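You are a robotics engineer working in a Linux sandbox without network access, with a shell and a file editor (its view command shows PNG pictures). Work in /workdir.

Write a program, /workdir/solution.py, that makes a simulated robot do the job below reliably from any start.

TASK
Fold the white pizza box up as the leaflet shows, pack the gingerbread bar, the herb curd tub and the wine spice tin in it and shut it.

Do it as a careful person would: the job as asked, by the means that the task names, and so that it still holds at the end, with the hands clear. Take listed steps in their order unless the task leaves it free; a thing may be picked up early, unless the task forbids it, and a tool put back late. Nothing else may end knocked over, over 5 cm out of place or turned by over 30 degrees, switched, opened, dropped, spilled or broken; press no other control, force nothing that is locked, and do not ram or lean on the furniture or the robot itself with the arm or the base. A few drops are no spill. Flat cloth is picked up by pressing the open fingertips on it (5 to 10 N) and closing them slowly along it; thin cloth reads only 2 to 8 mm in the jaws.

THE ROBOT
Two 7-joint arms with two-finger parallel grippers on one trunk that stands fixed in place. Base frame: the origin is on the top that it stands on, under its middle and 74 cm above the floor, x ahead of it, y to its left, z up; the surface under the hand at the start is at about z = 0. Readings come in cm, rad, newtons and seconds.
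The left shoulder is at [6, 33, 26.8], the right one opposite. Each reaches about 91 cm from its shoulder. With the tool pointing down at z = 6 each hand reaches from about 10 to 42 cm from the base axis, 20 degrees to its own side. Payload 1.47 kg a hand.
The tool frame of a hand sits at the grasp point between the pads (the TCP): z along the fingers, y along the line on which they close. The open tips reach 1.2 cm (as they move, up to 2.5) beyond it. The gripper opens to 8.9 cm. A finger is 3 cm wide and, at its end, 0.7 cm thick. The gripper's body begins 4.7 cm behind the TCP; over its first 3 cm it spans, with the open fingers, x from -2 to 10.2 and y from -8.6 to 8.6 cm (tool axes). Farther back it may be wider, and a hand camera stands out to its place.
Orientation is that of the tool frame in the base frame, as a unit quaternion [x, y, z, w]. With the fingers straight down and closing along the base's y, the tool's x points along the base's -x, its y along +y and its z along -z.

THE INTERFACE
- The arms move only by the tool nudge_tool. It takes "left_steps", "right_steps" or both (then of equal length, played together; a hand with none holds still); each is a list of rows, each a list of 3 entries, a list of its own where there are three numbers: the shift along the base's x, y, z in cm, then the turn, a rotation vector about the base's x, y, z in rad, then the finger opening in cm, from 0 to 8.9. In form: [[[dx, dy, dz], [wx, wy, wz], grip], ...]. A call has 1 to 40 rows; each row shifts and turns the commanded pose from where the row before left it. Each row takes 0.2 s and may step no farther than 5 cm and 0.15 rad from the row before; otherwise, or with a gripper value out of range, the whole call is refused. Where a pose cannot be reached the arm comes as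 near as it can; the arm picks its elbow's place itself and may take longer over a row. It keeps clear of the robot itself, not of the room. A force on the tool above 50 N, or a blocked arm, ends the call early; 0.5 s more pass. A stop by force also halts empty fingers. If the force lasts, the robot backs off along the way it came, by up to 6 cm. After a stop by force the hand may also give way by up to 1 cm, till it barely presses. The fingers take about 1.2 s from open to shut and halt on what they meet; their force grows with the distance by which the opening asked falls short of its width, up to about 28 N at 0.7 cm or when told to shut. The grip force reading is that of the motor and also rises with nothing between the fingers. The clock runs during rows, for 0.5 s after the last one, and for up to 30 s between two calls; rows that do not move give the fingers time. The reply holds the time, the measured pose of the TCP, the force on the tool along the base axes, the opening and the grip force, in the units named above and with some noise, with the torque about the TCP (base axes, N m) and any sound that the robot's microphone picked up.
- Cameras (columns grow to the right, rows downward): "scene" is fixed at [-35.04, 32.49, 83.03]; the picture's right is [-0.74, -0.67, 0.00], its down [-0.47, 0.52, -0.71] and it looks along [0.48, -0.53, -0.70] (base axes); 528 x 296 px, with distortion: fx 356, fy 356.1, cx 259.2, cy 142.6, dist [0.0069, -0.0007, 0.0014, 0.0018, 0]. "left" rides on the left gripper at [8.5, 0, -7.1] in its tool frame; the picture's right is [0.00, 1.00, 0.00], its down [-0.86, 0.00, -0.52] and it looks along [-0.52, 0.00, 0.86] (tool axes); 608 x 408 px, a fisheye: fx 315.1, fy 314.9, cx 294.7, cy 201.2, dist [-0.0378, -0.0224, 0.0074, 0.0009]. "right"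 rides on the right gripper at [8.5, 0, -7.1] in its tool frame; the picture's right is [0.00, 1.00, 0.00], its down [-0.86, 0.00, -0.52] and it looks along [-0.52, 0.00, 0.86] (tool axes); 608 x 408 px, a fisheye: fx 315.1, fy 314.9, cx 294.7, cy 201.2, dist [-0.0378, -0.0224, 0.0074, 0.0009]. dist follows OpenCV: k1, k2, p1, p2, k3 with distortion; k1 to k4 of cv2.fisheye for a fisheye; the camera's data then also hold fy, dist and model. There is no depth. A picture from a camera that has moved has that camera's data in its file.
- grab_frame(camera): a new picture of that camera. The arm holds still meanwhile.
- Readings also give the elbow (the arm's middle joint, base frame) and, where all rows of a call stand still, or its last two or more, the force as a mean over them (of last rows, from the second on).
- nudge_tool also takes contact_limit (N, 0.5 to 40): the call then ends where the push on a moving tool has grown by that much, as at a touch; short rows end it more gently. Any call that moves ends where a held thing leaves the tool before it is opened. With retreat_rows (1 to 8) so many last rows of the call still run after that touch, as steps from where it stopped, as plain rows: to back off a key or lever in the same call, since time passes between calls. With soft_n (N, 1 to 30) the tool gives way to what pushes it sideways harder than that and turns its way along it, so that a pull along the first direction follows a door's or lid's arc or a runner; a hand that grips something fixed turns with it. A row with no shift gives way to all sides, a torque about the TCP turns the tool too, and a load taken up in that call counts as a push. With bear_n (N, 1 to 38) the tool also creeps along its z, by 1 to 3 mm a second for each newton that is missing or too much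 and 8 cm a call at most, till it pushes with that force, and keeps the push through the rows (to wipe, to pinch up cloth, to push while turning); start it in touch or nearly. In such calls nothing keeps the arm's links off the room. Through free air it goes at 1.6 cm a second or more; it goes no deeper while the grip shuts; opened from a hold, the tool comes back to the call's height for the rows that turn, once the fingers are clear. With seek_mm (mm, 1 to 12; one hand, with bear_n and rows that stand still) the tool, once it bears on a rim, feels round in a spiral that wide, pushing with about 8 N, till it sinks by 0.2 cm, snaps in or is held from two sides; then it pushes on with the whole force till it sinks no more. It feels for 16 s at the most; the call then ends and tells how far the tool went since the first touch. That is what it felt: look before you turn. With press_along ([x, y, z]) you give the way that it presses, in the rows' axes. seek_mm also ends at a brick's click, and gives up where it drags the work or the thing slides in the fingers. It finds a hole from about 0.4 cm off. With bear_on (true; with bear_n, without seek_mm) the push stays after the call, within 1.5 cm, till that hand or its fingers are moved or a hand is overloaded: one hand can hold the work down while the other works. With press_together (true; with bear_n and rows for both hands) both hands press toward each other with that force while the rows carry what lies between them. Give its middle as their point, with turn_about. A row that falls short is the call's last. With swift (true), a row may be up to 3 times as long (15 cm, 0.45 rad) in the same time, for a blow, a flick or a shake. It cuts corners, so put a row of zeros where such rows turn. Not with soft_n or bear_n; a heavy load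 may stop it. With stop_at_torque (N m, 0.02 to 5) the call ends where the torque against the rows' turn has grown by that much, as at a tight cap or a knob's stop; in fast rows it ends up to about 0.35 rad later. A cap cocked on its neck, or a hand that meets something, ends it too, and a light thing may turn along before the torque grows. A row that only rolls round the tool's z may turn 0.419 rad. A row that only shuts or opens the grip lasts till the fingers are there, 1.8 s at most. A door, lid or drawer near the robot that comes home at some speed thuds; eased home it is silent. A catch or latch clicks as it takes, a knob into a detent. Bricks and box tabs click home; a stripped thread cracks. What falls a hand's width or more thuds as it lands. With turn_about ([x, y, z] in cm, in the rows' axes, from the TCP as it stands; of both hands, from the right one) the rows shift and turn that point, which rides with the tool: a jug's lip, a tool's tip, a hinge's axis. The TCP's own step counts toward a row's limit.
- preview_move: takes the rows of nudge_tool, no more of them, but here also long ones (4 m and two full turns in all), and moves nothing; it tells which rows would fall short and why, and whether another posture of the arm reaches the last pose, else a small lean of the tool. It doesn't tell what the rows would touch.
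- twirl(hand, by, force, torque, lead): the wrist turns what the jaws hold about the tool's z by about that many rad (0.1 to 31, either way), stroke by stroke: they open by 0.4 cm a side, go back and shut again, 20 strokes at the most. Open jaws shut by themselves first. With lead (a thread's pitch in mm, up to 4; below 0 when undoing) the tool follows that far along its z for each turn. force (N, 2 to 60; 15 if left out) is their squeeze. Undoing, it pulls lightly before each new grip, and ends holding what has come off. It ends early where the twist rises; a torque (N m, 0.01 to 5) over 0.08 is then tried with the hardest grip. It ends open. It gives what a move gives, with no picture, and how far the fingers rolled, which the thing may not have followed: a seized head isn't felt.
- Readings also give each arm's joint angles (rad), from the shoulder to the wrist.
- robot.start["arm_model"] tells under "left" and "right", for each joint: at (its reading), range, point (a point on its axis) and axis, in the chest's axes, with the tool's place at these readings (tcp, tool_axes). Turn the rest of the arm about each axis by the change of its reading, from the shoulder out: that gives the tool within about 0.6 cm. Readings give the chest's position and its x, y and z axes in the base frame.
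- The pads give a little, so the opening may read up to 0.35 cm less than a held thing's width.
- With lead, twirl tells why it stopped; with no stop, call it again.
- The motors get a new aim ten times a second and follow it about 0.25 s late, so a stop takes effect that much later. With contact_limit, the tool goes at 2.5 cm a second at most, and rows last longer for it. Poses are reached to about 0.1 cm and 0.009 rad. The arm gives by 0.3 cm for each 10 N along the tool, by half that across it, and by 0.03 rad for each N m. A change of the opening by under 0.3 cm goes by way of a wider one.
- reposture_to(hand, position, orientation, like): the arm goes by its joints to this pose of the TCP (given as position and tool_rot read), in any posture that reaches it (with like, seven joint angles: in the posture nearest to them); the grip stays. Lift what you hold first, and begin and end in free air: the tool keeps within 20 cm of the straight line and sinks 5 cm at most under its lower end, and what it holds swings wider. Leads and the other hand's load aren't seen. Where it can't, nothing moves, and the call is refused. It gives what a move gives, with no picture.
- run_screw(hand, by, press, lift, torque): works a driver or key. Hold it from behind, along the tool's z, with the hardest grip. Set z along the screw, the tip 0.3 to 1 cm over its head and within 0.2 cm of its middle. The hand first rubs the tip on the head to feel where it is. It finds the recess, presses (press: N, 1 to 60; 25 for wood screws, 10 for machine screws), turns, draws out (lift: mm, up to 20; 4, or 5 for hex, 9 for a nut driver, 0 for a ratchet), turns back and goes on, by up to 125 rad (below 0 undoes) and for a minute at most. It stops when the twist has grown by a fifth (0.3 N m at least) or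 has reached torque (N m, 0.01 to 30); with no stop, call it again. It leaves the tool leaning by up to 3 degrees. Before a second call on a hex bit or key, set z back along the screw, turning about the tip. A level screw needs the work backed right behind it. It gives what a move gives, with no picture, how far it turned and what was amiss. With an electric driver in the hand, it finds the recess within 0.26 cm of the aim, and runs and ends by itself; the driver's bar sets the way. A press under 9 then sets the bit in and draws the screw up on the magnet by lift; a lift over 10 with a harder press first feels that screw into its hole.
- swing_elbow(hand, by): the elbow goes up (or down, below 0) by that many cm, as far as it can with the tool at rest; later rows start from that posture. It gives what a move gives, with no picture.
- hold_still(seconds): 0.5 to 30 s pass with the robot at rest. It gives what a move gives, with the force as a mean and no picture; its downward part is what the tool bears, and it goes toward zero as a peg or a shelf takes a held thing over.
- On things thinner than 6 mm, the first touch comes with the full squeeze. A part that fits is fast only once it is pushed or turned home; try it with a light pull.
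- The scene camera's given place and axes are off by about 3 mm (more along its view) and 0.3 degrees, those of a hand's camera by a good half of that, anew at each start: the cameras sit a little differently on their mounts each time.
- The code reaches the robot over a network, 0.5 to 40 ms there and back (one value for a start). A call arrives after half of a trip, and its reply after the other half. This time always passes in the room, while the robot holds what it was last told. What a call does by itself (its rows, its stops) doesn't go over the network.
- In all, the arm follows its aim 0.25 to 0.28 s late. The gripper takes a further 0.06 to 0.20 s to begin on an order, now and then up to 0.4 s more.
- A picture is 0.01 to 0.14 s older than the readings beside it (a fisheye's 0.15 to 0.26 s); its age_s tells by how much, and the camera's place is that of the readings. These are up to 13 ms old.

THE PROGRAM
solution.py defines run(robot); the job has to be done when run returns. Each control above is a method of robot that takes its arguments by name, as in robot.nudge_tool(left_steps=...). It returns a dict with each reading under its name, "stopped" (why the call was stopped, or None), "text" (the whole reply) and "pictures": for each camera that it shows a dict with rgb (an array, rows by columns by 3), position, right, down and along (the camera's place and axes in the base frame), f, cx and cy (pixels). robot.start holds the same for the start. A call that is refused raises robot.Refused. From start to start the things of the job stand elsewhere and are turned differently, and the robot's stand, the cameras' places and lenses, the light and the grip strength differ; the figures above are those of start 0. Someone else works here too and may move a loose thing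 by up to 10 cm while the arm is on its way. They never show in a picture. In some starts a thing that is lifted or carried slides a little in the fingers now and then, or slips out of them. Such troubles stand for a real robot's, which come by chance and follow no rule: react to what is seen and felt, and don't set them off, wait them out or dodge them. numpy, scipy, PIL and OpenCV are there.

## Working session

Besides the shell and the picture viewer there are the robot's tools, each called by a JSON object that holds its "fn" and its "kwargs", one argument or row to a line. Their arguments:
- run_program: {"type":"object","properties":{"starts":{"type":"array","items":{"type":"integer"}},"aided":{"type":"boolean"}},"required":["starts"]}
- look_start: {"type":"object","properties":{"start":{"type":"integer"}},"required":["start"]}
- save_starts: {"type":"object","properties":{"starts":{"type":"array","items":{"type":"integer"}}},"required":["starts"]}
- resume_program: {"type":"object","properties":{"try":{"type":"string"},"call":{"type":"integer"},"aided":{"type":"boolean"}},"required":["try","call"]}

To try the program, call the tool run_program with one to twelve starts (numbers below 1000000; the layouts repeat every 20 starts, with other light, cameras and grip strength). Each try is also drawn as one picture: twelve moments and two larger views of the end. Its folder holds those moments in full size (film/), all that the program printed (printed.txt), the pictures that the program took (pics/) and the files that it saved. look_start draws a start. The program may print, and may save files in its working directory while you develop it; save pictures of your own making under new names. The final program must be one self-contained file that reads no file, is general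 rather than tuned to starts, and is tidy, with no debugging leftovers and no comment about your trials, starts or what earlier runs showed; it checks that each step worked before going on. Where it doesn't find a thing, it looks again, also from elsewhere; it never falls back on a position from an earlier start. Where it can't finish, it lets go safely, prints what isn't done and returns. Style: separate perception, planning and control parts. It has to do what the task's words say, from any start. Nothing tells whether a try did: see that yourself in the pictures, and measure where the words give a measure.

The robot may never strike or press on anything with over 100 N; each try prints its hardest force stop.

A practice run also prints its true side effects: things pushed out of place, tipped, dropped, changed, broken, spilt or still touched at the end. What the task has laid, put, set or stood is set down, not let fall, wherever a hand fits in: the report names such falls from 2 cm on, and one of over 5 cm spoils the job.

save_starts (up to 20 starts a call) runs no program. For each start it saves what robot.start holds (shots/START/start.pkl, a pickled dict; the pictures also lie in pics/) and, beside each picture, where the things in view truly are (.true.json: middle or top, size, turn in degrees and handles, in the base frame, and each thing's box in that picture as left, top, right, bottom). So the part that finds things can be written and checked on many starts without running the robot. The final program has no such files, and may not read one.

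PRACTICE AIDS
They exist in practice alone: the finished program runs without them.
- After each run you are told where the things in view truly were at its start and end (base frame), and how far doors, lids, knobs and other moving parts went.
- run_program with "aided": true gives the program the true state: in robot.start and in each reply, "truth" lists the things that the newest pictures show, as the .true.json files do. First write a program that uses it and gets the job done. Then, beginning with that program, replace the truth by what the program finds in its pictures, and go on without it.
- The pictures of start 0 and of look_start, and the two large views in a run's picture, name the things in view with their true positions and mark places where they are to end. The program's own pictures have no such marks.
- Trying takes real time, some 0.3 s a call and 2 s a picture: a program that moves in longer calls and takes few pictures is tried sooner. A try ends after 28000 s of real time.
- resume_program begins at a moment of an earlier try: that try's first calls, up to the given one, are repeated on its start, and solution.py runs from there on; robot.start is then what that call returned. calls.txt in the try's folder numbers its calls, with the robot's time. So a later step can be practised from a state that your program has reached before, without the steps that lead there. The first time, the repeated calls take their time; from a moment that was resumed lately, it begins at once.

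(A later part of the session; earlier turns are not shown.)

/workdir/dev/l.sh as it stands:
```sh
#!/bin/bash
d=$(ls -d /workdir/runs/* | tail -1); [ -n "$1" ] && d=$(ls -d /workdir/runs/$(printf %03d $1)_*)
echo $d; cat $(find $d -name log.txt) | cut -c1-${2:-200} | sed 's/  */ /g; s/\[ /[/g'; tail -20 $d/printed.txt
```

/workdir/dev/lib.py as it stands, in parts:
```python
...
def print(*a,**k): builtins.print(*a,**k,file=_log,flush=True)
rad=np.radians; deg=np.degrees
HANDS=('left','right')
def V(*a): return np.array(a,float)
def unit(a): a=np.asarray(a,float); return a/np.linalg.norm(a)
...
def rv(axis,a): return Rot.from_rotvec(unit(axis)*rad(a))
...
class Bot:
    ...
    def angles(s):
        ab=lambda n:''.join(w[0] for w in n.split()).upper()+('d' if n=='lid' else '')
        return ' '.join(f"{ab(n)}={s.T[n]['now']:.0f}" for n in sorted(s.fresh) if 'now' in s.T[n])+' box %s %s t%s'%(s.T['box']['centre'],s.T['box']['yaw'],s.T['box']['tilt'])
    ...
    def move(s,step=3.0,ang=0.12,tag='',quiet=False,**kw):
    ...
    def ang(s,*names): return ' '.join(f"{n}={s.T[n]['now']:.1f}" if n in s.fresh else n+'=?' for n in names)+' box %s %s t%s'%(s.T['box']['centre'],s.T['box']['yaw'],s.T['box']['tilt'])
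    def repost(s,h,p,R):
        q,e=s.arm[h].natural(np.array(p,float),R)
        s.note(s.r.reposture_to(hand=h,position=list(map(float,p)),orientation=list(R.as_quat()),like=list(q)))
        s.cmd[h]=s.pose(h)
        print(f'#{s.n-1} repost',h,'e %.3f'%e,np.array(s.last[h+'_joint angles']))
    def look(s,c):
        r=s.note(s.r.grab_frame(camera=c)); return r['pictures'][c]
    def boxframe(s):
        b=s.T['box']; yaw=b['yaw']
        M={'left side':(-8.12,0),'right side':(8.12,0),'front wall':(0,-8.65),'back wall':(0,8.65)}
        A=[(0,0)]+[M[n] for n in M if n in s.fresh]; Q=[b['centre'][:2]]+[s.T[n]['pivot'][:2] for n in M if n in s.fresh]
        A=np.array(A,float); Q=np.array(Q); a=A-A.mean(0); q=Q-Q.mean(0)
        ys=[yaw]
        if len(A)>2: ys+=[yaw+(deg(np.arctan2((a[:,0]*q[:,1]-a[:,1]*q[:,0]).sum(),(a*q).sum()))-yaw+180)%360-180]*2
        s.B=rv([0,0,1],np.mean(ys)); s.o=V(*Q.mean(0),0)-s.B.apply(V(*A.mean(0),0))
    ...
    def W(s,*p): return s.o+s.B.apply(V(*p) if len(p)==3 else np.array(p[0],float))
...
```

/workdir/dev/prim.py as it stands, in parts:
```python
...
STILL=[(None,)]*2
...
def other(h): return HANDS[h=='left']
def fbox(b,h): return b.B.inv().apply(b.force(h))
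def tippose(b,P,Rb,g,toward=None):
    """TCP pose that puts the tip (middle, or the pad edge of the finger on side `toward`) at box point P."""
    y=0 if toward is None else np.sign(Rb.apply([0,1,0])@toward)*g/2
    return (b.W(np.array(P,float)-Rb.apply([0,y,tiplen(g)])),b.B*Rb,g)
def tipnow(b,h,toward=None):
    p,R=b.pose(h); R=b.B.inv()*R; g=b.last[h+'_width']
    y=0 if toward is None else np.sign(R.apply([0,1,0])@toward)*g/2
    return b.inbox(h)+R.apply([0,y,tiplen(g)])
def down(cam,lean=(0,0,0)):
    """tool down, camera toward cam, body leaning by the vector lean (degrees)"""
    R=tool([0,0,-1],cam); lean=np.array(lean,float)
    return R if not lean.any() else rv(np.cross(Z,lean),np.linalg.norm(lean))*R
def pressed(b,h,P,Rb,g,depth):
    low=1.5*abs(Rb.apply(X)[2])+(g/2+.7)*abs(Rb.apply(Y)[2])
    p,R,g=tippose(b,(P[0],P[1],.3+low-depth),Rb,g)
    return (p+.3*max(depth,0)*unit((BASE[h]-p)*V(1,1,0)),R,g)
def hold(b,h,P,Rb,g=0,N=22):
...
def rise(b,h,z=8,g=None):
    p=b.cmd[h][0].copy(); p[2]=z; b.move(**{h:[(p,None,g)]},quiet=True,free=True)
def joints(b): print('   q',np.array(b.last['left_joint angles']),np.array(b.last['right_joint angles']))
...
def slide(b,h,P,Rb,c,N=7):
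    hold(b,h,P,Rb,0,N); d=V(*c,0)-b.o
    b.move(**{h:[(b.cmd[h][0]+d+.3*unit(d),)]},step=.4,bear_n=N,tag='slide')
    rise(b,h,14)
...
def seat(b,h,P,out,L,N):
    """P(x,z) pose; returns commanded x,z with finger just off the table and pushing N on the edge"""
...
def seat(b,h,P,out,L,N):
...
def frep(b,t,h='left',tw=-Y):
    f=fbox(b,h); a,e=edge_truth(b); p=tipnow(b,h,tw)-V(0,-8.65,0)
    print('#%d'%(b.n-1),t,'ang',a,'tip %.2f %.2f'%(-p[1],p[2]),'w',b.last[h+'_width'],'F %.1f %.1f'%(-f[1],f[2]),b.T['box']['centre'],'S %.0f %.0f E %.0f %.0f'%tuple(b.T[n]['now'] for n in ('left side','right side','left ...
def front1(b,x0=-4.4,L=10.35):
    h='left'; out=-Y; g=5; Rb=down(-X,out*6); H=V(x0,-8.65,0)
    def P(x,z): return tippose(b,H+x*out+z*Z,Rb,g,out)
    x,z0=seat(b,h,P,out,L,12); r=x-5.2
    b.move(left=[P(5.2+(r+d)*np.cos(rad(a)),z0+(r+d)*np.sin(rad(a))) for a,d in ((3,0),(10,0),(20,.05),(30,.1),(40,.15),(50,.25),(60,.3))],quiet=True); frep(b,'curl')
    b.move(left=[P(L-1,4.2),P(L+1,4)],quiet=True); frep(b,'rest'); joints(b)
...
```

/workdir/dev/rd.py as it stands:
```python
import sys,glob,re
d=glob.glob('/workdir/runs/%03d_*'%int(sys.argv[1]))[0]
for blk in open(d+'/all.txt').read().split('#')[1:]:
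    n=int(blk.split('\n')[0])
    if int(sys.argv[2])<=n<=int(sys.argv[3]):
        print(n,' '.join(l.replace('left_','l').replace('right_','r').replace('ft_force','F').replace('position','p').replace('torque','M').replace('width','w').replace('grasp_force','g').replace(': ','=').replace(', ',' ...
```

{"fn": "resume_program", "kwargs": {
  "try": "029_start1",
  "call": 68,
  "aided": true
}}

```text
start 1: the program ran to its end; ended at 246 s after 68 calls; force stops 1, the hardest at 50 N; side effects: pbox is still touched; pbox left side is still touched; picture: runs/030_start1/film.png
truly, at the start (base frame, cm): white pizza box middle [16.6, -8.4, 0.2], turned -174.0 degrees; gingerbread bar middle [33.4, -47.8, 1.0], turned 51.0 degrees; white pizza box inside top [16.7, -8.6, 0.3], turned -174.0 degrees; herb curd tub middle [19.0, 18.1, 1.3], turned 158.0 degrees; wine spice tin middle [33.4, 19.9, 1.1], turned -19.0 degrees; leaflet middle [49.8, -11.4, 13.3], turned -93.0 degrees; white pizza box left front ear middle [26.0, 3.9, 0.2], turned to -0.0 degrees (shut 90.0, open 0.0); white pizza box left lid wing middle [28.4, -29.2, 0.2], turned to 0.0 degrees (shut 90.0, open 0.0); white pizza box left back ear middle [28.3, -18.2, 0.2], turned to 0.0 degrees (shut 90.0, open 0.0); white pizza box left side middle [27.1, -7.3, 0.2], turned to 0.0 degrees (shut 90.0, open 0.0); white pizza box lid middle [18.9, -29.9, 0.2], turned to 0.0 degrees (shut 90.0, open 0.0); white pizza box back wall middle [17.8, -19.4, 0.2], turned to -0.0 degrees (shut 90.0, open 0.0); white pizza box lid flap middle [19.9, -39.9, 0.2], turned to 0.0 degrees (shut 90.0, open 0.0); white pizza box front wall middle [15.5, 2.6, 0.2], turned to -0.0 degrees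 (shut 90.0, open 0.0); white pizza box wall top middle [15.2, 5.4, 0.2], turned to -0.0 degrees (shut 90.0, open 0.0); white pizza box inner wall middle [14.9, 8.0, 0.2], turned to 0.0 degrees (shut 90.0, open 0.0)
truly, at the end (base frame, cm): white pizza box middle [20.9, -7.7, 0.2], turned -173.0 degrees; gingerbread bar middle [33.4, -47.8, 1.0], turned 51.0 degrees; white pizza box inside top [20.9, -7.9, 0.3], turned -173.0 degrees; herb curd tub middle [19.0, 19.4, 1.3], turned 158.0 degrees; wine spice tin middle [33.4, 19.9, 1.1], turned -19.0 degrees; white pizza box left front ear middle [25.6, 3.1, 2.7], turned to 52.6 degrees (shut 90.0, open 0.0); white pizza box left back ear middle [28.2, -16.6, 2.7], turned to 57.1 degrees (shut 90.0, open 0.0); white pizza box back wall middle [22.4, -18.7, 0.2], turned to 0.4 degrees (shut 90.0, open 0.0); white pizza box front wall middle [19.5, 3.3, 0.2], turned to -0.0 degrees (shut 90.0, open 0.0); white pizza box wall top middle [19.1, 6.0, 0.2], turned to 13.7 degrees (shut 90.0, open 0.0); white pizza box left side middle [29.2, -6.6, 2.6], turned to 85.6 degrees (shut 90.0, open 0.0); white pizza box inner wall middle [18.8, 8.3, 1.5], turned to 14.9 degrees (shut 90.0, open 0.0); white pizza box right back ear middle [16.0, -18.2, 2.8], turned to 57.9 degrees (shut 90.0, open 0.0); white pizza box right front ear middle [13.6, 1.4, 2.9], turned to 56.0 degrees (shut 90.0, open 0.0); white pizza box right side middle [12.5, -8.8, 2.5], turned to 82.1 degrees (shut 90.0, open 0.0); white pizza box lid middle [23.7, -29.2, 0.2], turned to -0.4 degrees (shut 90.0, open 0.0)
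truly, parts that move: white pizza box left front ear turns from 90 (shut) to 0 (open) degrees: -0 at the start, -78.9 to 109.8 on the way, 52.6 at the end; white pizza box left lid wing turns from 90 (shut) to 0 (open) degrees: 0 at the start, 0 to 0.4 on the way, 0.4 at the end; white pizza box left back ear turns from 90 (shut) to 0 (open) degrees: 0 at the start, -78.9 to 115.8 on the way, 57.1 at the end; white pizza box left side turns from 90 (shut) to 0 (open) degrees: 0 at the start, 0 to 161.4 on the way, 85.6 at the end; white pizza box lid turns from 90 (shut) to 0 (open) degrees: 0 at the start, -0.4 to 0 on the way, -0.4 at the end; white pizza box back wall turns from 90 (shut) to 0 (open) degrees: -0 at the start, -0 to 0.4 on the way, 0.4 at the end; white pizza box lid flap turns from 90 (shut) to 0 (open) degrees: 0 at the start, 0 to 0 on the way, 0 at the end; white pizza box front wall turns from 90 (shut) to 0 (open) degrees: -0 at the start, -0.2 to 0.5 on the way, -0 at the end
```

```bash
cd /workdir; dev/l.sh
```

```text
/workdir/runs/030_start1
#3 repost right e 0.000 [0.78 -0.71 0.03 2.79 0.02 1.07 0.8 ]
#4 repost left e 0.000 [1.02 -0.6 0.04 2.72 0.02 1.03 1.04]
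hold left (0, -5) d 0.25 [0.69 -1.8 7. ] [1.03 0.13 0.18 2.58 -0.06 0.43 1.38]
#9 slide l [-2.4 -13.85 2.72] e0.26 F [2.3 3. 7.6] w 0.0 | o [0. 0. 0.] 
BW=-0 FW=0 IW=-0 LBE=-40 LFE=-40 LS=92 Ld=0 RBE=-13 RFE=-13 RS=84 WT=0 box [20.9, -1.5, 0.2] -174.0 t0
hold right (0, 6.5) d 0.57 [2.39 1.76 10.8 ] [0.82 -0.1 0.21 2.87 0.07 0.37 0.86]
#18 ear l [-3.44 -8.42 4.99] e0.43 F [-0.2 -1.1 0.7] w 0.0 | o [2. -0. 11.] 
 left front ear=109.8 left side=91.9 -> left front ear=54.1 left side=88.2 box [20.9, -1.5, 0.2] -174.0 t0
#21 ear l [3.95 -8.32 5.02] e0.30 F [-0.1 -1.3 -0.2] w 0.0 | o [1. 0. 10.] 
 right front ear=113.0 right side=88.8 -> right front ear=56.3 right side=82.9 box [21.0, -1.5, 0.2] -174.0 t0
BW=0 FW=-0 IW=-0 LBE=-40 LFE=54 LS=88 Ld=-0 RBE=-13 RFE=56 RS=83 WT=0 box [20.9, -1.6, 0.2] -174.0 t0
hold left (0, -5.5) d 0.22 [1.4 -3.96 10.5 ] [0.92 -0.02 0.19 2.77 -0. 0.4 1.22]
#30 ear r [-3.79 8.12 5.36] e0.12 F [-0.2 0.5 0.5] w 0.0 | o [1. -4. 10.] 
 left back ear=115.8 left side=91.9 -> left back ear=57.3 left side=88.1 box [21.0, -1.6, 0.2] -174.0 t0
#33 ear r [3.97 8.06 5.33] e0.12 F [-1. 0.3 0.7] w 0.0 | o [0. -2. 11.] 
 right back ear=117.1 right side=88.7 -> right back ear=58.2 right side=82.2 box [21.0, -1.6, 0.2] -174.0 t0
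BW=0 FW=0 IW=-0 LBE=57 LFE=54 LS=88 RBE=58 RFE=56 RLW=0 RS=82 WT=0 box [21.0, -1.6, 0.2] -174.0 t0
hold left (0, -4) d 0.17 [2.32 -1.94 7.7 ] [0.92 0.02 0.2 2.72 -0.02 0.41 1.24]
#42 slide l [1.43 5.34 2.73] e0.27 F [-0.6 -1.9 7.2] w 0.0 | o [-0. 1. -0.] 
#45 repost right e 0.000 [0.58 -0.42 0.01 2.69 0.16 1.1 2.07]
BW=0 FW=0 IW=-0 LBE=57 LFE=54 LS=88 Ld=-0 RBE=58 RFE=56 RS=82 WT=0 box [20.8, -7.5, 0.2] -173.0 t0
hold right (-3, 7) d 0.96 [6.42 0.66 23.5 ] [0.64 -0.06 0.06 2.77 0.25 0.64 1.94]
# 50 BW=0 FW=0 IW=-0 LBE=57 LFE=54 LLW=0 LS=88 Ld=-0 RBE=58 RS=82 WT=0 box [20.9, -7.5, 0.2] -173.0 t0
 seat 1 x 9.45 z 0.44 [-2.51 -12.19 1.6 ] [-4.29 -18.88 0.09]
#55 curl ang [-0.2 18.6 38.3] tip 7.96 4.34 w 5.15 F 8.9 7.8 [20.9, -7.7, 0.2] S 88 82 E 54 56 
#56 rest ang [-0. 3.5 13.4] tip 11.26 3.93 w 4.95 F 0.1 0.6 [20.9, -7.7, 0.2] S 88 82 E 54 56 
 q [0.89 -0.36 0.01 2.98 0.14 0.44 0.89] [0.64 -0.05 0.06 2.77 0.24 0.65 1.95]
 q [1.02 -0.28 -0.21 3.12 0.28 0.17 0.65] [0.64 -0.05 0.06 2.77 0.24 0.65 1.94]
#58 up ang [-0. 13.7 14.9] tip -0.32 7.43 w 0.01 F -0.6 0.4 [20.9, -7.8, 0.2] S 85 82 E 54 56 
#59 (-1.9, 7.3, 4.8, 0) ang [-0. 13.7 14.9] tip -2.05 7.11 w 4.82 F 0.3 -0.5 [20.9, -7.8, 0.2] S 85 82 E 54 56 
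#60 (-3.3, 6.4, 4.8, 0) ang [-0. 13.7 14.9] tip -3.41 6.19 w 4.82 F 1.2 0.2 [20.9, -7.7, 0.2] S 85 82 E 54 56 
#61 (-4, 5.6, 4.8, 0) ang [-0. 13.7 14.9] tip -3.99 5.39 w 4.82 F -0.3 0.5 [20.9, -7.7, 0.2] S 85 82 E 54 56 
#62 (-4.1, 4.5, 4.5, 0) ang [-0. 13.7 14.9] tip -4.15 4.28 w 4.47 F -0.5 0.3 [20.9, -7.7, 0.2] S 86 82 E 54 56 
#63 (-3.9, 3.3, 4.1, 0) ang [-0. 13.7 14.9] tip -3.96 3.10 w 4.12 F 0.1 0.2 [20.9, -7.7, 0.2] S 86 82 E 54 56 
#64 (-3.2, 2.2, 3.4, 0) ang [-0. 13.7 14.9] tip -3.22 2.00 w 3.4 F 0.9 -0.2 [20.9, -7.7, 0.2] S 86 82 E 53 56 
#65 (-2, 1.3, 2.2, 0) ang [-0. 13.7 14.9] tip -2.06 1.11 w 2.21 F -0.1 0.5 [20.9, -7.7, 0.2] S 86 82 E 53 56 
#66 (-0.85, 1.2, 1, 0) ang [-0. 13.7 14.9] tip -0.92 1.03 w 1.01 F 0.4 -0.1 [20.9, -7.7, 0.2] S 86 82 E 53 56 
#67 (-0.5, 1.2, 0.3, 0) ang [-0. 13.7 14.9] tip -0.63 1.05 w 0.43 F -0.1 0.7 [20.9, -7.7, 0.2] S 86 82 E 53 56 
```

```bash
cd /workdir
cat >> dev/prim.py <<'E'
def ear(b,h,sx,sy,cam,top=150,z=1.2):
    name=('left' if sx<0 else 'right')+(' front ear' if sy<0 else ' back ear')
    H=V(sx*8.1,sy*8.35,0); Rb=down(cam)
    def A(a,z=z,r=4.0):
        d=np.cos(rad(a))*sy*Y-np.sin(rad(a))*sx*X; n=np.sin(rad(a))*sy*Y+np.cos(rad(a))*sx*X
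        c=np.sign(n@Rb.apply(X))*1.5*Rb.apply(X)+np.sign(n@Rb.apply(Y))*.7*Rb.apply(Y)
        ext=c@n+.15
        return tippose(b,H+r*d+ext*n+z*Z,Rb,0)
    a0=b.T[name]["now"]-15; b.move(**{h:[A(a0,7.5),A(a0)]},quiet=True)
    b.move(**{h:[A(a) for a in np.arange(top,a0,-12)[::-1]]+STILL},step=1,tag="ear")
    s=b.ang(name,name.split()[0]+' side')
    b.move(**{h:[A(a) for a in np.linspace(top-15,75,5)]+[A(75,8)]},step=1.5,quiet=True)
    print('  ',s.split('box')[0],'->',b.ang(name,name.split()[0]+' side'))
def front2(b,x0=-4.4,L=10.35):
    out=-Y; H=V(x0,-8.65,0)
    def P(x,z,g=0,lean=15): return tippose(b,H+x*out+z*Z,down(-X,out*lean-X*lean),g,-out)
    b.move(left=[P(L+1.8,4)]*5+[P(L+1.8,.55)],quiet=True); joints(b)
    for w in ([(10.3,.55),(9.7,1.8),(9,3.1)],[(7.3,5.0,0,13)],[(5.0,6.4,0,10)],[(2.2,7.2,0,6)],[(-.3,7.6,0,2)]):
        b.move(left=[P(*q) for q in w],step=.6,quiet=True); frep(b,w[-1],tw=Y)
    if b.T['front wall']['now']<30: return
    for w in ([(-.8,7.6,1.2,0),(-1.2,7.5,2.4,0),(-1.6,7.4,3.6,0),(-1.9,7.3,4.8,0)],[(-3.3,6.4,4.8,0)],[(-4,5.6,4.8,0)],[(-4.1,4.5,4.5,0)],[(-3.9,3.3,4.1,0)],[(-3.2,2.2,3.4,0)],[(-2.6,1.7,2.8,0),(-2,1.3,2.2,0)],[(-1.4,1.2,1.6,0),(-.85,1.2,1,0)],[(-.5,1.2,.3,0)]):
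        b.move(left=[P(*q) for q in w]+STILL,step=.6,quiet=True); frep(b,w[-1],tw=Y)
        if np.linalg.norm(fbox(b,'left'))>25: break
    b.look('left')
E
cat dev/lib.py dev/prim.py - > solution.py <<'E'
def run(robot):
    b=Bot(robot); b.look('right'); b.look('left'); b.boxframe()
    b.move(left=[(b.W(0,-10,12),)],quiet=True); b.look('left')
    ear(b,'left',-1,-1,-X); ear(b,'left',1,-1,-X)
    b.move(left=[(b.W(-2,-14,14),)],quiet=True)
    b.look('left'); b.boxframe(); print('#',b.n-1,b.angles())
    front1(b); front2(b)
E
```

```text
(no output)
```

{"fn": "resume_program", "kwargs": {
  "try": "030_start1",
  "call": 118,
  "aided": true
}}

```text
start 1: the program ran to its end; ended at 275 s after 36 calls; force stops 0; side effects: pbox is still touched; pbox front is still touched; pbox inner is still touched; pbox left side is still touched; picture: runs/031_start1/film.png
truly, at the start (base frame, cm): white pizza box middle [16.6, -8.4, 0.2], turned -174.0 degrees; gingerbread bar middle [33.4, -47.8, 1.0], turned 51.0 degrees; white pizza box inside top [16.7, -8.6, 0.3], turned -174.0 degrees; herb curd tub middle [19.0, 18.1, 1.3], turned 158.0 degrees; wine spice tin middle [33.4, 19.9, 1.1], turned -19.0 degrees; leaflet middle [49.8, -11.4, 13.3], turned -93.0 degrees; white pizza box left front ear middle [26.0, 3.9, 0.2], turned to -0.0 degrees (shut 90.0, open 0.0); white pizza box left lid wing middle [28.4, -29.2, 0.2], turned to 0.0 degrees (shut 90.0, open 0.0); white pizza box left back ear middle [28.3, -18.2, 0.2], turned to 0.0 degrees (shut 90.0, open 0.0); white pizza box left side middle [27.1, -7.3, 0.2], turned to 0.0 degrees (shut 90.0, open 0.0); white pizza box lid middle [18.9, -29.9, 0.2], turned to 0.0 degrees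 (shut 90.0, open 0.0); white pizza box back wall middle [17.8, -19.4, 0.2], turned to -0.0 degrees (shut 90.0, open 0.0); white pizza box lid flap middle [19.9, -39.9, 0.2], turned to 0.0 degrees (shut 90.0, open 0.0); white pizza box front wall middle [15.5, 2.6, 0.2], turned to -0.0 degrees (shut 90.0, open 0.0); white pizza box wall top middle [15.2, 5.4, 0.2], turned to -0.0 degrees (shut 90.0, open 0.0); white pizza box inner wall middle [14.9, 8.0, 0.2], turned to 0.0 degrees (shut 90.0, open 0.0)
truly, at the end (base frame, cm): white pizza box middle [21.0, -7.7, 0.1], turned -173.0 degrees; gingerbread bar middle [33.4, -47.8, 1.0], turned 51.0 degrees; white pizza box inside top [21.0, -7.9, 0.3], turned -173.0 degrees; herb curd tub middle [19.0, 19.4, 1.3], turned 158.0 degrees; wine spice tin middle [33.4, 19.9, 1.1], turned -19.0 degrees; white pizza box left front ear middle [25.3, 1.2, 2.8], turned to 89.4 degrees (shut 90.0, open 0.0); white pizza box left back ear middle [28.2, -16.7, 2.7], turned to 57.0 degrees (shut 90.0, open 0.0); white pizza box wall top middle [19.9, 0.9, 5.3], turned to 18.3 degrees (shut 90.0, open 0.0); white pizza box front wall middle [19.9, 0.9, 2.6], turned to 88.3 degrees (shut 90.0, open 0.0); white pizza box inner wall middle [20.2, -1.5, 5.1], turned to 84.8 degrees (shut 90.0, open 0.0); white pizza box back wall middle [22.4, -18.7, 0.2], turned to 0.3 degrees (shut 90.0, open 0.0); white pizza box left side middle [29.2, -6.7, 2.6], turned to 86.0 degrees (shut 90.0, open 0.0); white pizza box right back ear middle [15.9, -18.2, 2.9], turned to 57.9 degrees (shut 90.0, open 0.0); white pizza box right front ear middle [14.3, -0.2, 3.0], turned to 89.2 degrees (shut 90.0, open 0.0); white pizza box right side middle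 [12.5, -8.8, 2.5], turned to 80.0 degrees (shut 90.0, open 0.0); white pizza box lid middle [23.7, -29.2, 0.2], turned to -0.3 degrees (shut 90.0, open 0.0)
truly, parts that move: white pizza box left front ear turns from 90 (shut) to 0 (open) degrees: -0 at the start, -40.2 to 148.4 on the way, 89.4 at the end; white pizza box left lid wing turns from 90 (shut) to 0 (open) degrees: 0 at the start, 0 to 0.4 on the way, 0.4 at the end; white pizza box left back ear turns from 90 (shut) to 0 (open) degrees: 0 at the start, -40.3 to 115.8 on the way, 57 at the end; white pizza box left side turns from 90 (shut) to 0 (open) degrees: 0 at the start, 0 to 92.7 on the way, 86 at the end; white pizza box lid turns from 90 (shut) to 0 (open) degrees: 0 at the start, -0.4 to 0 on the way, -0.3 at the end; white pizza box back wall turns from 90 (shut) to 0 (open) degrees: -0 at the start, -0 to 0.4 on the way, 0.3 at the end; white pizza box lid flap turns from 90 (shut) to 0 (open) degrees: 0 at the start, 0 to 0 on the way, 0 at the end; white pizza box front wall turns from 90 (shut) to 0 (open) degrees: -0 at the start, -0.1 to 90.5 on the way, 88.3 at the end
```

```bash
cd /workdir; dev/l.sh
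```

```text
/workdir/runs/031_start1
#6 ear l [-4.53 -5.7 3.58] e0.10 F [1.3 -0.3 -0.8] w 0.0 | o [5. 2. 23.] 
 left front ear=148.4 left side=88.0 -> left front ear=76.5 left side=88.0 box [20.9, -7.5, 0.2] -173.0 t0
#9 ear l [4.45 -5.7 3.57] e0.14 F [0.8 0.7 0. ] w 0.0 | o [4. 1. 22.] 
 right front ear=147.4 right side=81.5 -> right front ear=75.4 right side=80.9 box [21.0, -7.5, 0.2] -173.0 t0
# 12 BW=0 FW=0 IW=-0 LBE=57 LFE=76 LLW=0 LS=88 Ld=-0 RBE=58 RFE=75 RS=81 WT=0 box [21.0, -7.5, 0.2] -173.0 t0
 seat 3 x 9.45 z 0.51 [-1.92 -12.76 -0.6 ] [-4.28 -18.78 0.08]
#19 curl ang [-0.1 20.2 38.4] tip 7.76 4.46 w 5.08 F 8.6 5.8 [21.0, -7.7, 0.2] S 88 81 E 76 75 
#20 rest ang [-0. 3.9 13.4] tip 11.12 3.90 w 4.94 F 0.4 -0.7 [21.0, -7.7, 0.2] S 88 81 E 76 75 
 q [0.92 -0.35 -0.03 2.97 0.12 0.44 0.9 ] [0.64 -0.05 0.06 2.77 0.24 0.65 1.94]
 q [1.15 -0.22 -0.54 2.96 0.61 0.46 0.17] [0.64 -0.05 0.06 2.77 0.24 0.65 1.94]
#22 (9, 3.1) ang [8.7 14.6 29.3] tip 8.96 2.99 w 0.0 F 3.3 1.2 [21.0, -7.9, 0.2] S 88 81 E 76 75 
#23 (7.3, 5.0, 0, 13) ang [18.7 19.5 36.1] tip 7.15 4.95 w 0.0 F 1.8 0.5 [21.0, -7.8, 0.2] S 88 81 E 76 75 
#24 (5.0, 6.4, 0, 10) ang [32.2 24.2 40.5] tip 4.94 6.34 w 0.0 F 2.4 2.0 [21.0, -7.8, 0.2] S 86 81 E 79 75 
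#25 (2.2, 7.2, 0, 6) ang [52. 25. 43.1] tip 2.13 7.23 w 0.0 F 1.3 1.2 [21.0, -7.8, 0.1] S 86 78 E 84 78 
#26 (-0.3, 7.6, 0, 2) ang [74. 21.9 37.7] tip -0.38 7.56 w 0.0 F 2.1 2.8 [21.0, -7.8, 0.2] S 86 78 E 88 85 
#27 (-1.9, 7.3, 4.8, 0) ang [88.8 20.1 35.7] tip -2.05 7.33 w 4.81 F 1.4 3.3 [21.0, -7.8, 0.2] S 86 78 E 90 91 
#28 (-3.3, 6.4, 4.8, 0) ang [90.5 24.2 41.6] tip -3.41 6.48 w 4.87 F 0.7 3.7 [21.0, -7.8, 0.1] S 86 78 E 91 94 
#29 (-4, 5.6, 4.8, 0) ang [90.3 24.4 47.9] tip -4.21 5.79 w 4.97 F -1.1 5.0 [21.0, -7.8, 0.1] S 86 78 E 90 93 
#30 (-4.1, 4.5, 4.5, 0) ang [88.6 25.3 60.3] tip -4.37 4.67 w 4.75 F -0.5 5.0 [21.0, -7.8, 0.1] S 86 79 E 89 91 
#31 (-3.9, 3.3, 4.1, 0) ang [90.5 24.4 68.9] tip -4.16 3.60 w 4.49 F 2.6 10.0 [21.0, -7.8, 0.1] S 86 80 E 91 93 
#32 (-3.2, 2.2, 3.4, 0) ang [90.5 19.3 62.9] tip -3.30 2.36 w 3.9 F 8.1 10.8 [21.0, -7.8, 0.1] S 86 80 E 90 92 
#33 (-2, 1.3, 2.2, 0) ang [89.5 18.3 81.1] tip -2.41 1.68 w 3.15 F 6.3 13.5 [21.0, -7.8, 0.1] S 86 80 E 90 91 
#34 (-0.85, 1.2, 1, 0) ang [88.3 18.3 84.3] tip -2.19 1.64 w 3.04 F 1.6 12.1 [21.0, -7.8, 0.1] S 86 80 E 89 89 
#35 (-0.5, 1.2, 0.3, 0) ang [88.3 18.3 84.8] tip -2.14 1.62 w 2.99 F 1.6 11.9 [21.0, -7.7, 0.1] S 86 80 E 89 89 
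```

```bash
cd /workdir; ls runs/031_start1/pics runs/031_start1/film; python3 dev/rd.py 31 28 35; python3 - <<'E'
import cv2,glob,numpy as np
a=cv2.rotate(cv2.imread(sorted(glob.glob('/workdir/runs/031_start1/pics/*left.png'))[-1]),cv2.ROTATE_180)
f=cv2.imread('/workdir/runs/031_start1/film.png'); print(f.shape)
cv2.imwrite('/workdir/tmp/a.png',cv2.resize(a,None,fx=1.6,fy=1.6,interpolation=cv2.INTER_CUBIC))
E
```

```text
runs/031_start1/film:
00_119s.png
01_127s.png
02_147s.png
03_157s.png
04_166s.png
05_188s.png
06_198s.png
07_221s.png
08_233s.png
09_247s.png
10_275s.png
11_275s.png

runs/031_start1/pics:
148_left.json
148_left.png
149_right.json
149_right.png
150_left.json
150_left.png
152_left.json
152_left.png
162_left.json
162_left.png
189_left.json
189_left.png
28 time_s=259.3 lp=[24.56,0.68,8.76] lF=[-0.9,0.6,3.7] lM=[-0.07,-0.02,0.02] lw=4.87 lg=0.1 rp=[25.45,-14.18,2.64] rF=[0.3,-7.1,21.2] rM=[-0.14,-0.17,-0.04] rw=0.0 rg=21.4
29 time_s=260.6 lp=[24.68,-0.06,8.04] lF=[0.7,-1.0,5.0] lM=[-0.12,-0.06,0.02] lw=4.97 lg=1.7 rp=[25.45,-14.17,2.64] rF=[-0.5,-6.1,20.6] rM=[-0.15,-0.17,-0.06] rw=0.0 rg=21.7
30 time_s=262.4 lp=[24.71,-0.33,6.97] lF=[-0.7,-0.6,5.0] lM=[0.0,-0.04,0.03] lw=4.75 lg=3.0 rp=[25.46,-14.16,2.62] rF=[0.1,-6.1,22.0] rM=[-0.14,-0.14,-0.05] rw=0.0 rg=22.0
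31 time_s=264.3 lp=[24.69,-0.27,5.96] lF=[0.5,2.7,10.0] lM=[0.16,-0.03,0.09] lw=4.49 lg=6.5 rp=[25.46,-14.15,2.62] rF=[0.1,-6.0,21.7] rM=[-0.16,-0.13,-0.04] rw=0.0 rg=21.3
32 time_s=266.1 lp=[24.68,0.29,4.81] lF=[-0.3,8.1,10.8] lM=[0.27,-0.02,0.09] lw=3.9 lg=5.9 rp=[25.46,-14.15,2.62] rF=[0.1,-5.1,22.3] rM=[-0.11,-0.17,-0.05] rw=0.0 rg=21.2
33 time_s=267.5 lp=[24.6,0.8,4.16] lF=[-0.3,6.3,13.5] lM=[0.23,-0.06,0.02] lw=3.15 lg=11.8 rp=[25.46,-14.15,2.62] rF=[-0.8,-4.8,21.4] rM=[-0.11,-0.11,-0.06] rw=0.0 rg=21.7
34 time_s=269.3 lp=[24.58,0.99,4.11] lF=[0.0,1.6,12.1] lM=[0.02,-0.05,0.1] lw=3.04 lg=13.8 rp=[25.46,-14.15,2.62] rF=[0.4,-4.5,21.3] rM=[-0.08,-0.17,-0.06] rw=0.0 rg=21.4
35 time_s=275.2 lp=[24.58,1.01,4.09] lF=[-1.3,1.5,11.9] lM=[0.09,-0.04,0.06] lw=2.99 lg=13.2 rp=[25.46,-14.13,2.62] rF=[1.0,-4.8,21.2] rM=[-0.1,-0.14,-0.05] rw=0.0 rg=22.0
(1000, 1280, 3)
```

View /workdir/tmp/a.png

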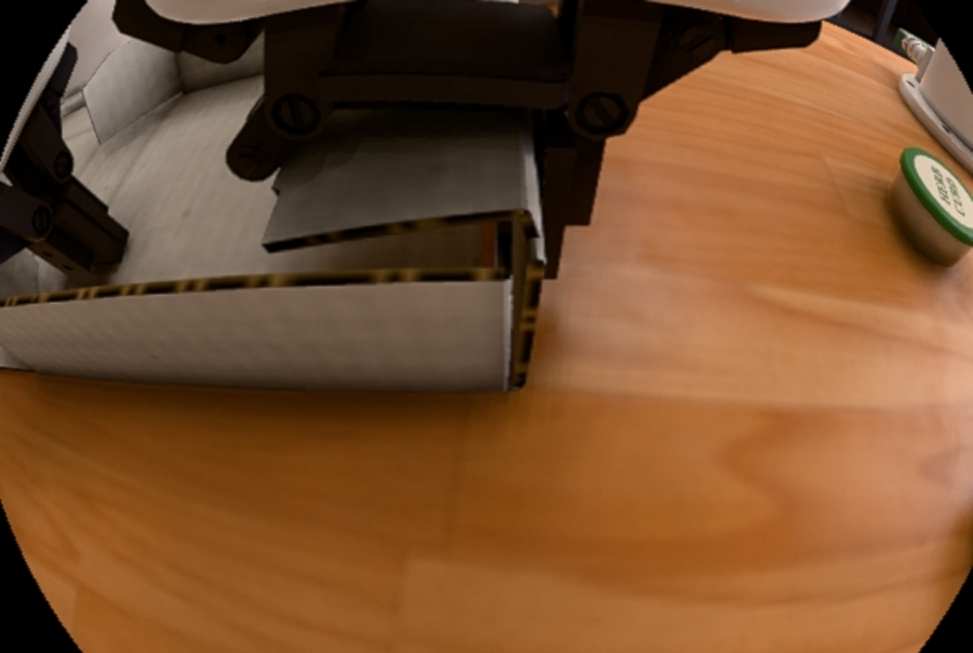

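```bash
cd /workdir
cat >> dev/prim.py <<'E'
def drag(b,c,yaw,PL=(0,-11),PR=(0,4),N=9):
    Rb=b.B.inv()*down(X); P={'left':PL,'right':PR}
    b.move(**{h:[tippose(b,(*P[h],max(1,tipnow(b,h)[2])),Rb,0),tippose(b,(*P[h],.7),Rb,0)] for h in HANDS},quiet=True)
    b.move(**{h:[pressed(b,h,P[h],Rb,0,.2)]+STILL for h in HANDS},step=.1,tag='dragpress')
    S={h:b.W(*P[h],0) for h in HANDS}
    b.o=V(*c,0); b.B=rv(Z,yaw)
    D={h:b.W(*P[h],0)-S[h] for h in HANDS}; D={h:d+.4*unit(d) for h,d in D.items()}
    n=int(max(np.linalg.norm(d) for d in D.values())/.6)+1
    b.move(**{h:[(b.cmd[h][0]+D[h]*k/n,) for k in range(1,n+1)] for h in HANDS},bear_n=N,tag='drag')
    b.move(**{h:[(b.cmd[h][0]+V(0,0,12),)] for h in HANDS},quiet=True,free=True)
def side(b,sg,yp,yf,hp,hf,lean,FM=21):
    h='left' if sg>0 else 'right'; o=other(h); name='left side' if sg<0 else 'right side'
    out=V(sg,0,0); g=4.5; Rb=down(Y*sg,out*6.5); H=V(sg*8.1,yp,0); Rh=down(-Y*sg,-out*lean)
    hold(b,o,hp,Rh,0,26)
    def P(x,z): return tippose(b,H+x*out+z*Z,Rb,g,out)
    x,z0=seat(b,h,P,out,4.85,12)
    b.move(**{h:[P(r*np.cos(rad(a)),z0+r*np.sin(rad(a))) for a,r in ((3,x),(10,x),(20,x+.05),(30,x+.1),(40,x+.15))]},quiet=True); s=b.ang(name)
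    b.move(**{h:[P(4.3,3),P(5.7,3)]},quiet=True); print('  ',s,b.ang(name))
    if hf!=hp: rise(b,o,3.7); hold(b,o,hf,Rh,0,24)
    H=V(sg*8.1,yf,0); Rb=down(Y*sg,out*6); g=2.5
    def A(a,r=3.9): return P(r*np.cos(rad(a))+.15*np.sin(rad(a)),.15+r*np.sin(rad(a))-.15*np.cos(rad(a)))
    b.move(**{h:[P(5.7,2),P(5.7,2),P(5.6,.25)]},step=1.5,quiet=True)
    b.move(**{h:[P(4.35,.25),P(4.05,1.1),P(3.6,1.9),P(2.9,2.6),P(2.1,3.1)]+[A(a) for a in (75,90,105,120,130,140,150,158)]+STILL},step=.6,tag='fold')
    print('  ',b.ang(name)); a=158
    for k in range(8):
        f=np.linalg.norm(fbox(b,h))
        if f>FM: break
        a+=np.clip((FM+2-f)*.6,2,7)
        b.move(**{h:[A(a,3.9+(a-158)*.02)]+STILL},step=.2,quiet=True); print('   a %.0f'%a,fbox(b,h),b.ang(name))
    for w in ([A(a) for a in (160,140,125,110,95,80)],[A(80),P(1.2,7)]): b.move(**{h:w},step=1,quiet=True,free=True)
    print('  ',b.ang(name))
def front2(b,x0=-4.4,L=10.35):
    out=-Y; H=V(x0,-8.65,0)
    def P(x,z,g=0,lean=15): return tippose(b,H+x*out+z*Z,down(-X,out*lean-X*lean),g,-out)
    b.move(left=[P(L+1.8,4)]*5+[P(L+1.8,.55)],quiet=True)
    b.move(left=[P(*q) for q in [(10.3,.55),(9.7,1.8),(9,3.1),(7.3,5.0,0,13),(5.0,6.4,0,10),(2.2,7.2,0,6),(-.3,7.6,0,2)]],step=.6,quiet=True); frep(b,'up',tw=Y)
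    if b.T['front wall']['now']<30: return
    for w in ([(-1.9,7.3),(-3.2,6.4)],[(-3.9,5.2)],[(-3.9,4.2)],[(-3.5,3.2)],[(-2.8,2.4)],[(-2,1.9)],[(-1.2,1.7)]):
        b.move(left=[P(*q,0,0) for q in w]+STILL,step=.6,quiet=True); frep(b,w[-1],tw=Y)
        if np.linalg.norm(fbox(b,'left'))>15: break
    b.look('left')
    b.move(left=[P(*q,0,0) for q in ((-3,2.4),(-4.5,4),(-5,7),(-4,10))],step=1,quiet=True); frep(b,'rest',tw=Y)
E
cat dev/lib.py dev/prim.py - > solution.py <<'E'
def run(robot):
    b=Bot(robot)
    b.move(right=[(b.cmd['right'][0]*V(1,1,0)+V(0,0,34),)],left=[(b.cmd['left'][0]*V(1,1,0)+V(0,0,34),)],quiet=True)
    b.move(right=[(V(30,-18,34),)],left=[(V(30,18,34),)],quiet=True)
    b.repost('right',V(22,-14,22),down(X)); b.repost('left',V(22,8,22),down(X))
    b.look('right'); b.boxframe()
    drag(b,(20,-5),180,(-3,-11),(-3,4))
    b.move(right=[(V(28,-16,18),)],left=[(V(20,12,18),)],quiet=True)
    b.repost('right',V(30,-14,18),down(Y)); b.repost('left',V(18,8,18),down(-Y))
    b.look('right'); b.boxframe(); print(b.angles())
    b.move(right=[(b.W(-11.5,1,10),)],left=[(b.W(3,-1,10),)],quiet=True)
    side(b,-1,0,3,(2.5,0),(6,-3),12)
    b.move(left=[(b.cmd['left'][0]+V(0,0,10),)],quiet=True,free=True)
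    b.move(left=[(b.W(11,4.5,12),b.B*down(Y,X*6))],right=[(b.W(-4,2,12),b.B*down(-Y,-X*20))],quiet=True)
    b.look('right'); b.boxframe(); print(b.angles())
    side(b,1,4.5,4.5,(-1,3),(-4,-2),20)
    rise(b,'left',16); rise(b,'right',14)
    b.look('right'); b.boxframe(); print('#',b.n-1,b.angles())
    if min(b.T[n]['now'] for n in('left side','right side'))<86: return
    b.move(right=[(V(28,-14,18),)],left=[(V(10,-5,20),),(V(20,12,20),)],quiet=True)
    b.repost('right',V(24,-14,18),down(X)); b.repost('left',V(20,8,18),down(X))
    b.move(left=[(b.W(0,-6,12),)],right=[(V(26,-18,18),)],quiet=True)
    slide(b,'left',(0,-5),down(-X),(21,-1))
    b.move(left=[(V(22,12,16),)],right=[(V(22,-6,16),)],quiet=True)
    b.look('left'); b.boxframe(); print(b.angles())
    hold(b,'right',(0,7.5),down(-X),0,12)
    ear(b,'left',-1,-1,-X,162); ear(b,'left',1,-1,-X,162)
    b.look('left'); rise(b,'right',12)
    b.move(right=[(b.W(-3,12,16),)],left=[(b.W(0,-6.5,12),)],quiet=True)
    b.look('right'); b.boxframe(); print(b.angles())
    hold(b,'left',(0,-11),down(-X),0,12)
    ear(b,'right',-1,1,-X,162); ear(b,'right',1,1,-X,162)
    rise(b,'right',18); rise(b,'left',10)
    b.look('right'); b.boxframe(); print('#',b.n-1,b.angles())
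    b.move(right=[(V(28,-20,18),)],left=[(b.W(0,-4,10),)],quiet=True)
    slide(b,'left',(0,-4),down(-X),(20.5,-11))
    b.move(left=[(V(25,10,14),)],quiet=True)
    b.repost('right',V(26,-16,14),down(-Y,X*15))
    b.look('right'); b.boxframe(); print(b.angles())
    hold(b,'right',(-3,6),down(Y,-X*15),0,24)
    b.look('left'); b.boxframe(); print('#',b.n-1,b.angles())
    front1(b); front2(b)
E
```

```text
(no output)
```

{"fn": "run_program", "kwargs": {
  "starts": [1],
  "aided": true
}}

```text
start 1: the program ran to its end; ended at 126 s after 70 calls; force stops 0; side effects: none; picture: runs/032_start1/film.png
truly, at the start (base frame, cm): white pizza box middle [16.6, -8.4, 0.2], turned -174.0 degrees; gingerbread bar middle [33.4, -47.8, 1.0], turned 51.0 degrees; white pizza box inside top [16.7, -8.6, 0.3], turned -174.0 degrees; herb curd tub middle [19.0, 18.1, 1.3], turned 158.0 degrees; wine spice tin middle [33.4, 19.9, 1.1], turned -19.0 degrees; leaflet middle [49.8, -11.4, 13.3], turned -93.0 degrees; white pizza box left front ear middle [26.0, 3.9, 0.2], turned to -0.0 degrees (shut 90.0, open 0.0); white pizza box left lid wing middle [28.4, -29.2, 0.2], turned to 0.0 degrees (shut 90.0, open 0.0); white pizza box left back ear middle [28.3, -18.2, 0.2], turned to 0.0 degrees (shut 90.0, open 0.0); white pizza box left side middle [27.1, -7.3, 0.2], turned to 0.0 degrees (shut 90.0, open 0.0); white pizza box lid middle [18.9, -29.9, 0.2], turned to 0.0 degrees (shut 90.0, open 0.0); white pizza box back wall middle [17.8, -19.4, 0.2], turned to -0.0 degrees (shut 90.0, open 0.0); white pizza box lid flap middle [19.9, -39.9, 0.2], turned to 0.0 degrees (shut 90.0, open 0.0); white pizza box front wall middle [15.5, 2.6,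 0.2], turned to -0.0 degrees (shut 90.0, open 0.0); white pizza box wall top middle [15.2, 5.4, 0.2], turned to -0.0 degrees (shut 90.0, open 0.0); white pizza box inner wall middle [14.9, 8.0, 0.2], turned to 0.0 degrees (shut 90.0, open 0.0)
truly, at the end (base frame, cm): white pizza box middle [20.0, -5.6, 0.2], turned -178.0 degrees; gingerbread bar middle [33.4, -47.8, 1.0], turned 51.0 degrees; white pizza box inside top [20.0, -5.8, 0.3], turned -178.0 degrees; herb curd tub middle [19.0, 18.1, 1.3], turned 158.0 degrees; wine spice tin middle [33.4, 19.9, 1.1], turned -19.0 degrees; white pizza box left side middle [30.5, -5.2, 0.3], turned to 3.6 degrees (shut 90.0, open 0.0); white pizza box right side middle [9.4, -6.1, 0.3], turned to 3.8 degrees (shut 90.0, open 0.0); white pizza box right back ear middle [9.9, -17.1, 0.3], turned to 0.2 degrees (shut 90.0, open 0.0); white pizza box front wall middle [19.5, 5.5, 0.2], turned to 0.1 degrees (shut 90.0, open 0.0); white pizza box left front ear middle [30.0, 6.1, 0.3], turned to 0.0 degrees (shut 90.0, open 0.0); white pizza box wall top middle [19.4, 8.2, 0.2], turned to 0.3 degrees (shut 90.0, open 0.0); white pizza box back wall middle [20.5, -16.7, 0.2], turned to 0.0 degrees (shut 90.0, open 0.0); white pizza box left back ear middle [31.0, -16.2, 0.3], turned to 0.1 degrees (shut 90.0, open 0.0); white pizza box inner wall middle [19.3, 10.9, 0.2], turned to 0.0 degrees (shut 90.0, open 0.0); white pizza box right front ear middle [9.0, 5.2, 0.3], turned to 0.0 degrees (shut 90.0, open 0.0); white pizza box right lid wing middle [11.4, -27.9, 0.2], turned to 0.0 degrees (shut 90.0, open 0.0)
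truly, parts that move: white pizza box left front ear turns from 90 (shut) to 0 (open) degrees: -0 at the start, -0 to -0 on the way, 0 at the end; white pizza box left lid wing turns from 90 (shut) to 0 (open) degrees: 0 at the start, 0 to 0 on the way, 0 at the end; white pizza box left back ear turns from 90 (shut) to 0 (open) degrees: 0 at the start, 0 to 0.1 on the way, 0.1 at the end; white pizza box left side turns from 90 (shut) to 0 (open) degrees: 0 at the start, 0 to 3.6 on the way, 3.6 at the end; white pizza box lid turns from 90 (shut) to 0 (open) degrees: 0 at the start, -0.2 to 0 on the way, -0.1 at the end; white pizza box back wall turns from 90 (shut) to 0 (open) degrees: -0 at the start, -0 to 0.2 on the way, 0 at the end; white pizza box lid flap turns from 90 (shut) to 0 (open) degrees: 0 at the start, 0 to 0 on the way, 0 at the end; white pizza box front wall turns from 90 (shut) to 0 (open) degrees: -0 at the start, -0 to 0.2 on the way, 0.1 at the end
```

```bash
cd /workdir; dev/l.sh | grep -v repost
```

```text
/workdir/runs/032_start1
#7 dragpress l [-2.98 -10.94 2.71] e0.21 F [0.3 -1.7 6.3] w 0.01 | o [-1. 2. 4.] 
#7 dragpress r [-3.07 4.02 2.71] e0.20 F [-1.3 2.4 4.3] w 0.02 | o [0. -2. 6.] 
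#8 drag l [-3.27 -11.15 2.72] e0.23 F [3.5 2.2 8.4] w 0.01 | o [3. 3. 10.] 
#8 drag r [-3.33 3.8 2.7 ] e0.18 F [2.8 2.7 10.4] w 0.02 | o [3. 2. 8.] 
BW=0 FW=-0 IW=0 LBE=0 LFE=0 LLW=0 LS=0 Ld=-0 RFE=0 WT=0 box [19.8, -5.6, 0.2] -178.0 t0
hold left (2.5, 0) d 1.14 [-0.67 -4.78 22.7 ] [1.19 0.18 0.15 2.52 -0.56 0.46 0.3 ]
 seat 0 x 3.95 z 0.21 [-10.48 3.66 -0.6 ] [-12.71 0.03 0.42]
 left side=2.8 box [19.6, -5.6, 0.2] -178.0 t0 left side=2.8 box [19.6, -5.6, 0.2] -178.0 t0
hold left (6, -3) d 0.93 [1.63 -7.96 24.3 ] [1.21 0.1 0.21 2.62 -0.55 0.45 0.38]
#30 fold r [-3.47 2.96 4.29] e0.12 F [0.1 -0. -0.5] w 2.49 | o [2. -6. 23.] 
 left side=3.6 box [19.6, -5.6, 0.2] -178.0 t0
 a 165 [0.7 -0.02 -0.2 ] left side=3.6 box [19.6, -5.6, 0.2] -178.0 t0
 a 172 [0.39 -0.41 -0.9 ] left side=3.6 box [19.6, -5.6, 0.2] -178.0 t0
 a 179 [0.71 0.18 -0.8 ] left side=3.6 box [19.6, -5.7, 0.2] -178.0 t0
 a 186 [-1.3 2.85 8.8 ] left side=3.6 box [19.6, -5.7, 0.2] -178.0 t0
 a 193 [-6.35 7.32 17.2 ] left side=3.6 box [19.6, -5.7, 0.1] -178.0 t0
 a 195 [-5.84 7.61 21.9 ] left side=3.6 box [19.6, -5.7, 0.1] -178.0 t0
 left side=3.6 box [19.6, -5.7, 0.2] -178.0 t0
BW=0 FW=0 IW=0 LBE=0 LFE=0 LS=4 RBE=0 RFE=0 RLW=0 RS=0 WT=0 box [19.6, -5.7, 0.2] -178.0 t0
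hold right (-1, 3) d 1.09 [2.42 3.22 25.1 ] [0.73 0.03 0.13 2.69 0.39 0.71 -1.08]
 seat 1 x 3.77 z 0.30 [11.43 0.59 0.6 ] [12.61 4.42 0.14]
 right side=3.4 box [19.9, -5.5, 0.1] -178.0 t0 right side=3.4 box [19.9, -5.5, 0.1] -178.0 t0
hold right (-4, -2) d 0.92 [3.83 3.57 21.4 ] [0.73 0.17 0.15 2.49 0.35 0.74 -1.01]
#59 fold l [3.49 4.47 4.16] e0.22 F [0.2 -0.1 -0.5] w 2.46 | o [-2. 1. 19.] 
 right side=3.8 box [20.0, -5.5, 0.2] -178.0 t0
 a 165 [-0.81 -0.27 0.6 ] right side=3.8 box [20.0, -5.5, 0.2] -178.0 t0
 a 172 [0.89 -0.43 0. ] right side=3.8 box [20.0, -5.5, 0.2] -178.0 t0
 a 179 [0.53 -2.02 3. ] right side=3.8 box [20.0, -5.5, 0.2] -178.0 t0
 a 186 [4.15 -7.15 14.9 ] right side=3.8 box [20.0, -5.5, 0.1] -178.0 t0
 a 190 [4.84 -7.28 18.2 ] right side=3.8 box [20.1, -5.5, 0.1] -178.0 t0
 a 192 [8.48 -9.11 19.5 ] right side=3.8 box [20.1, -5.5, 0.1] -178.0 t0
 right side=3.8 box [20.1, -5.5, 0.2] -178.0 t0
# 70 BW=0 FW=0 IW=0 LBE=0 LFE=0 LS=4 RBE=0 RFE=0 RLW=0 RS=4 WT=0 box [20.0, -5.6, 0.2] -178.0 t0
```

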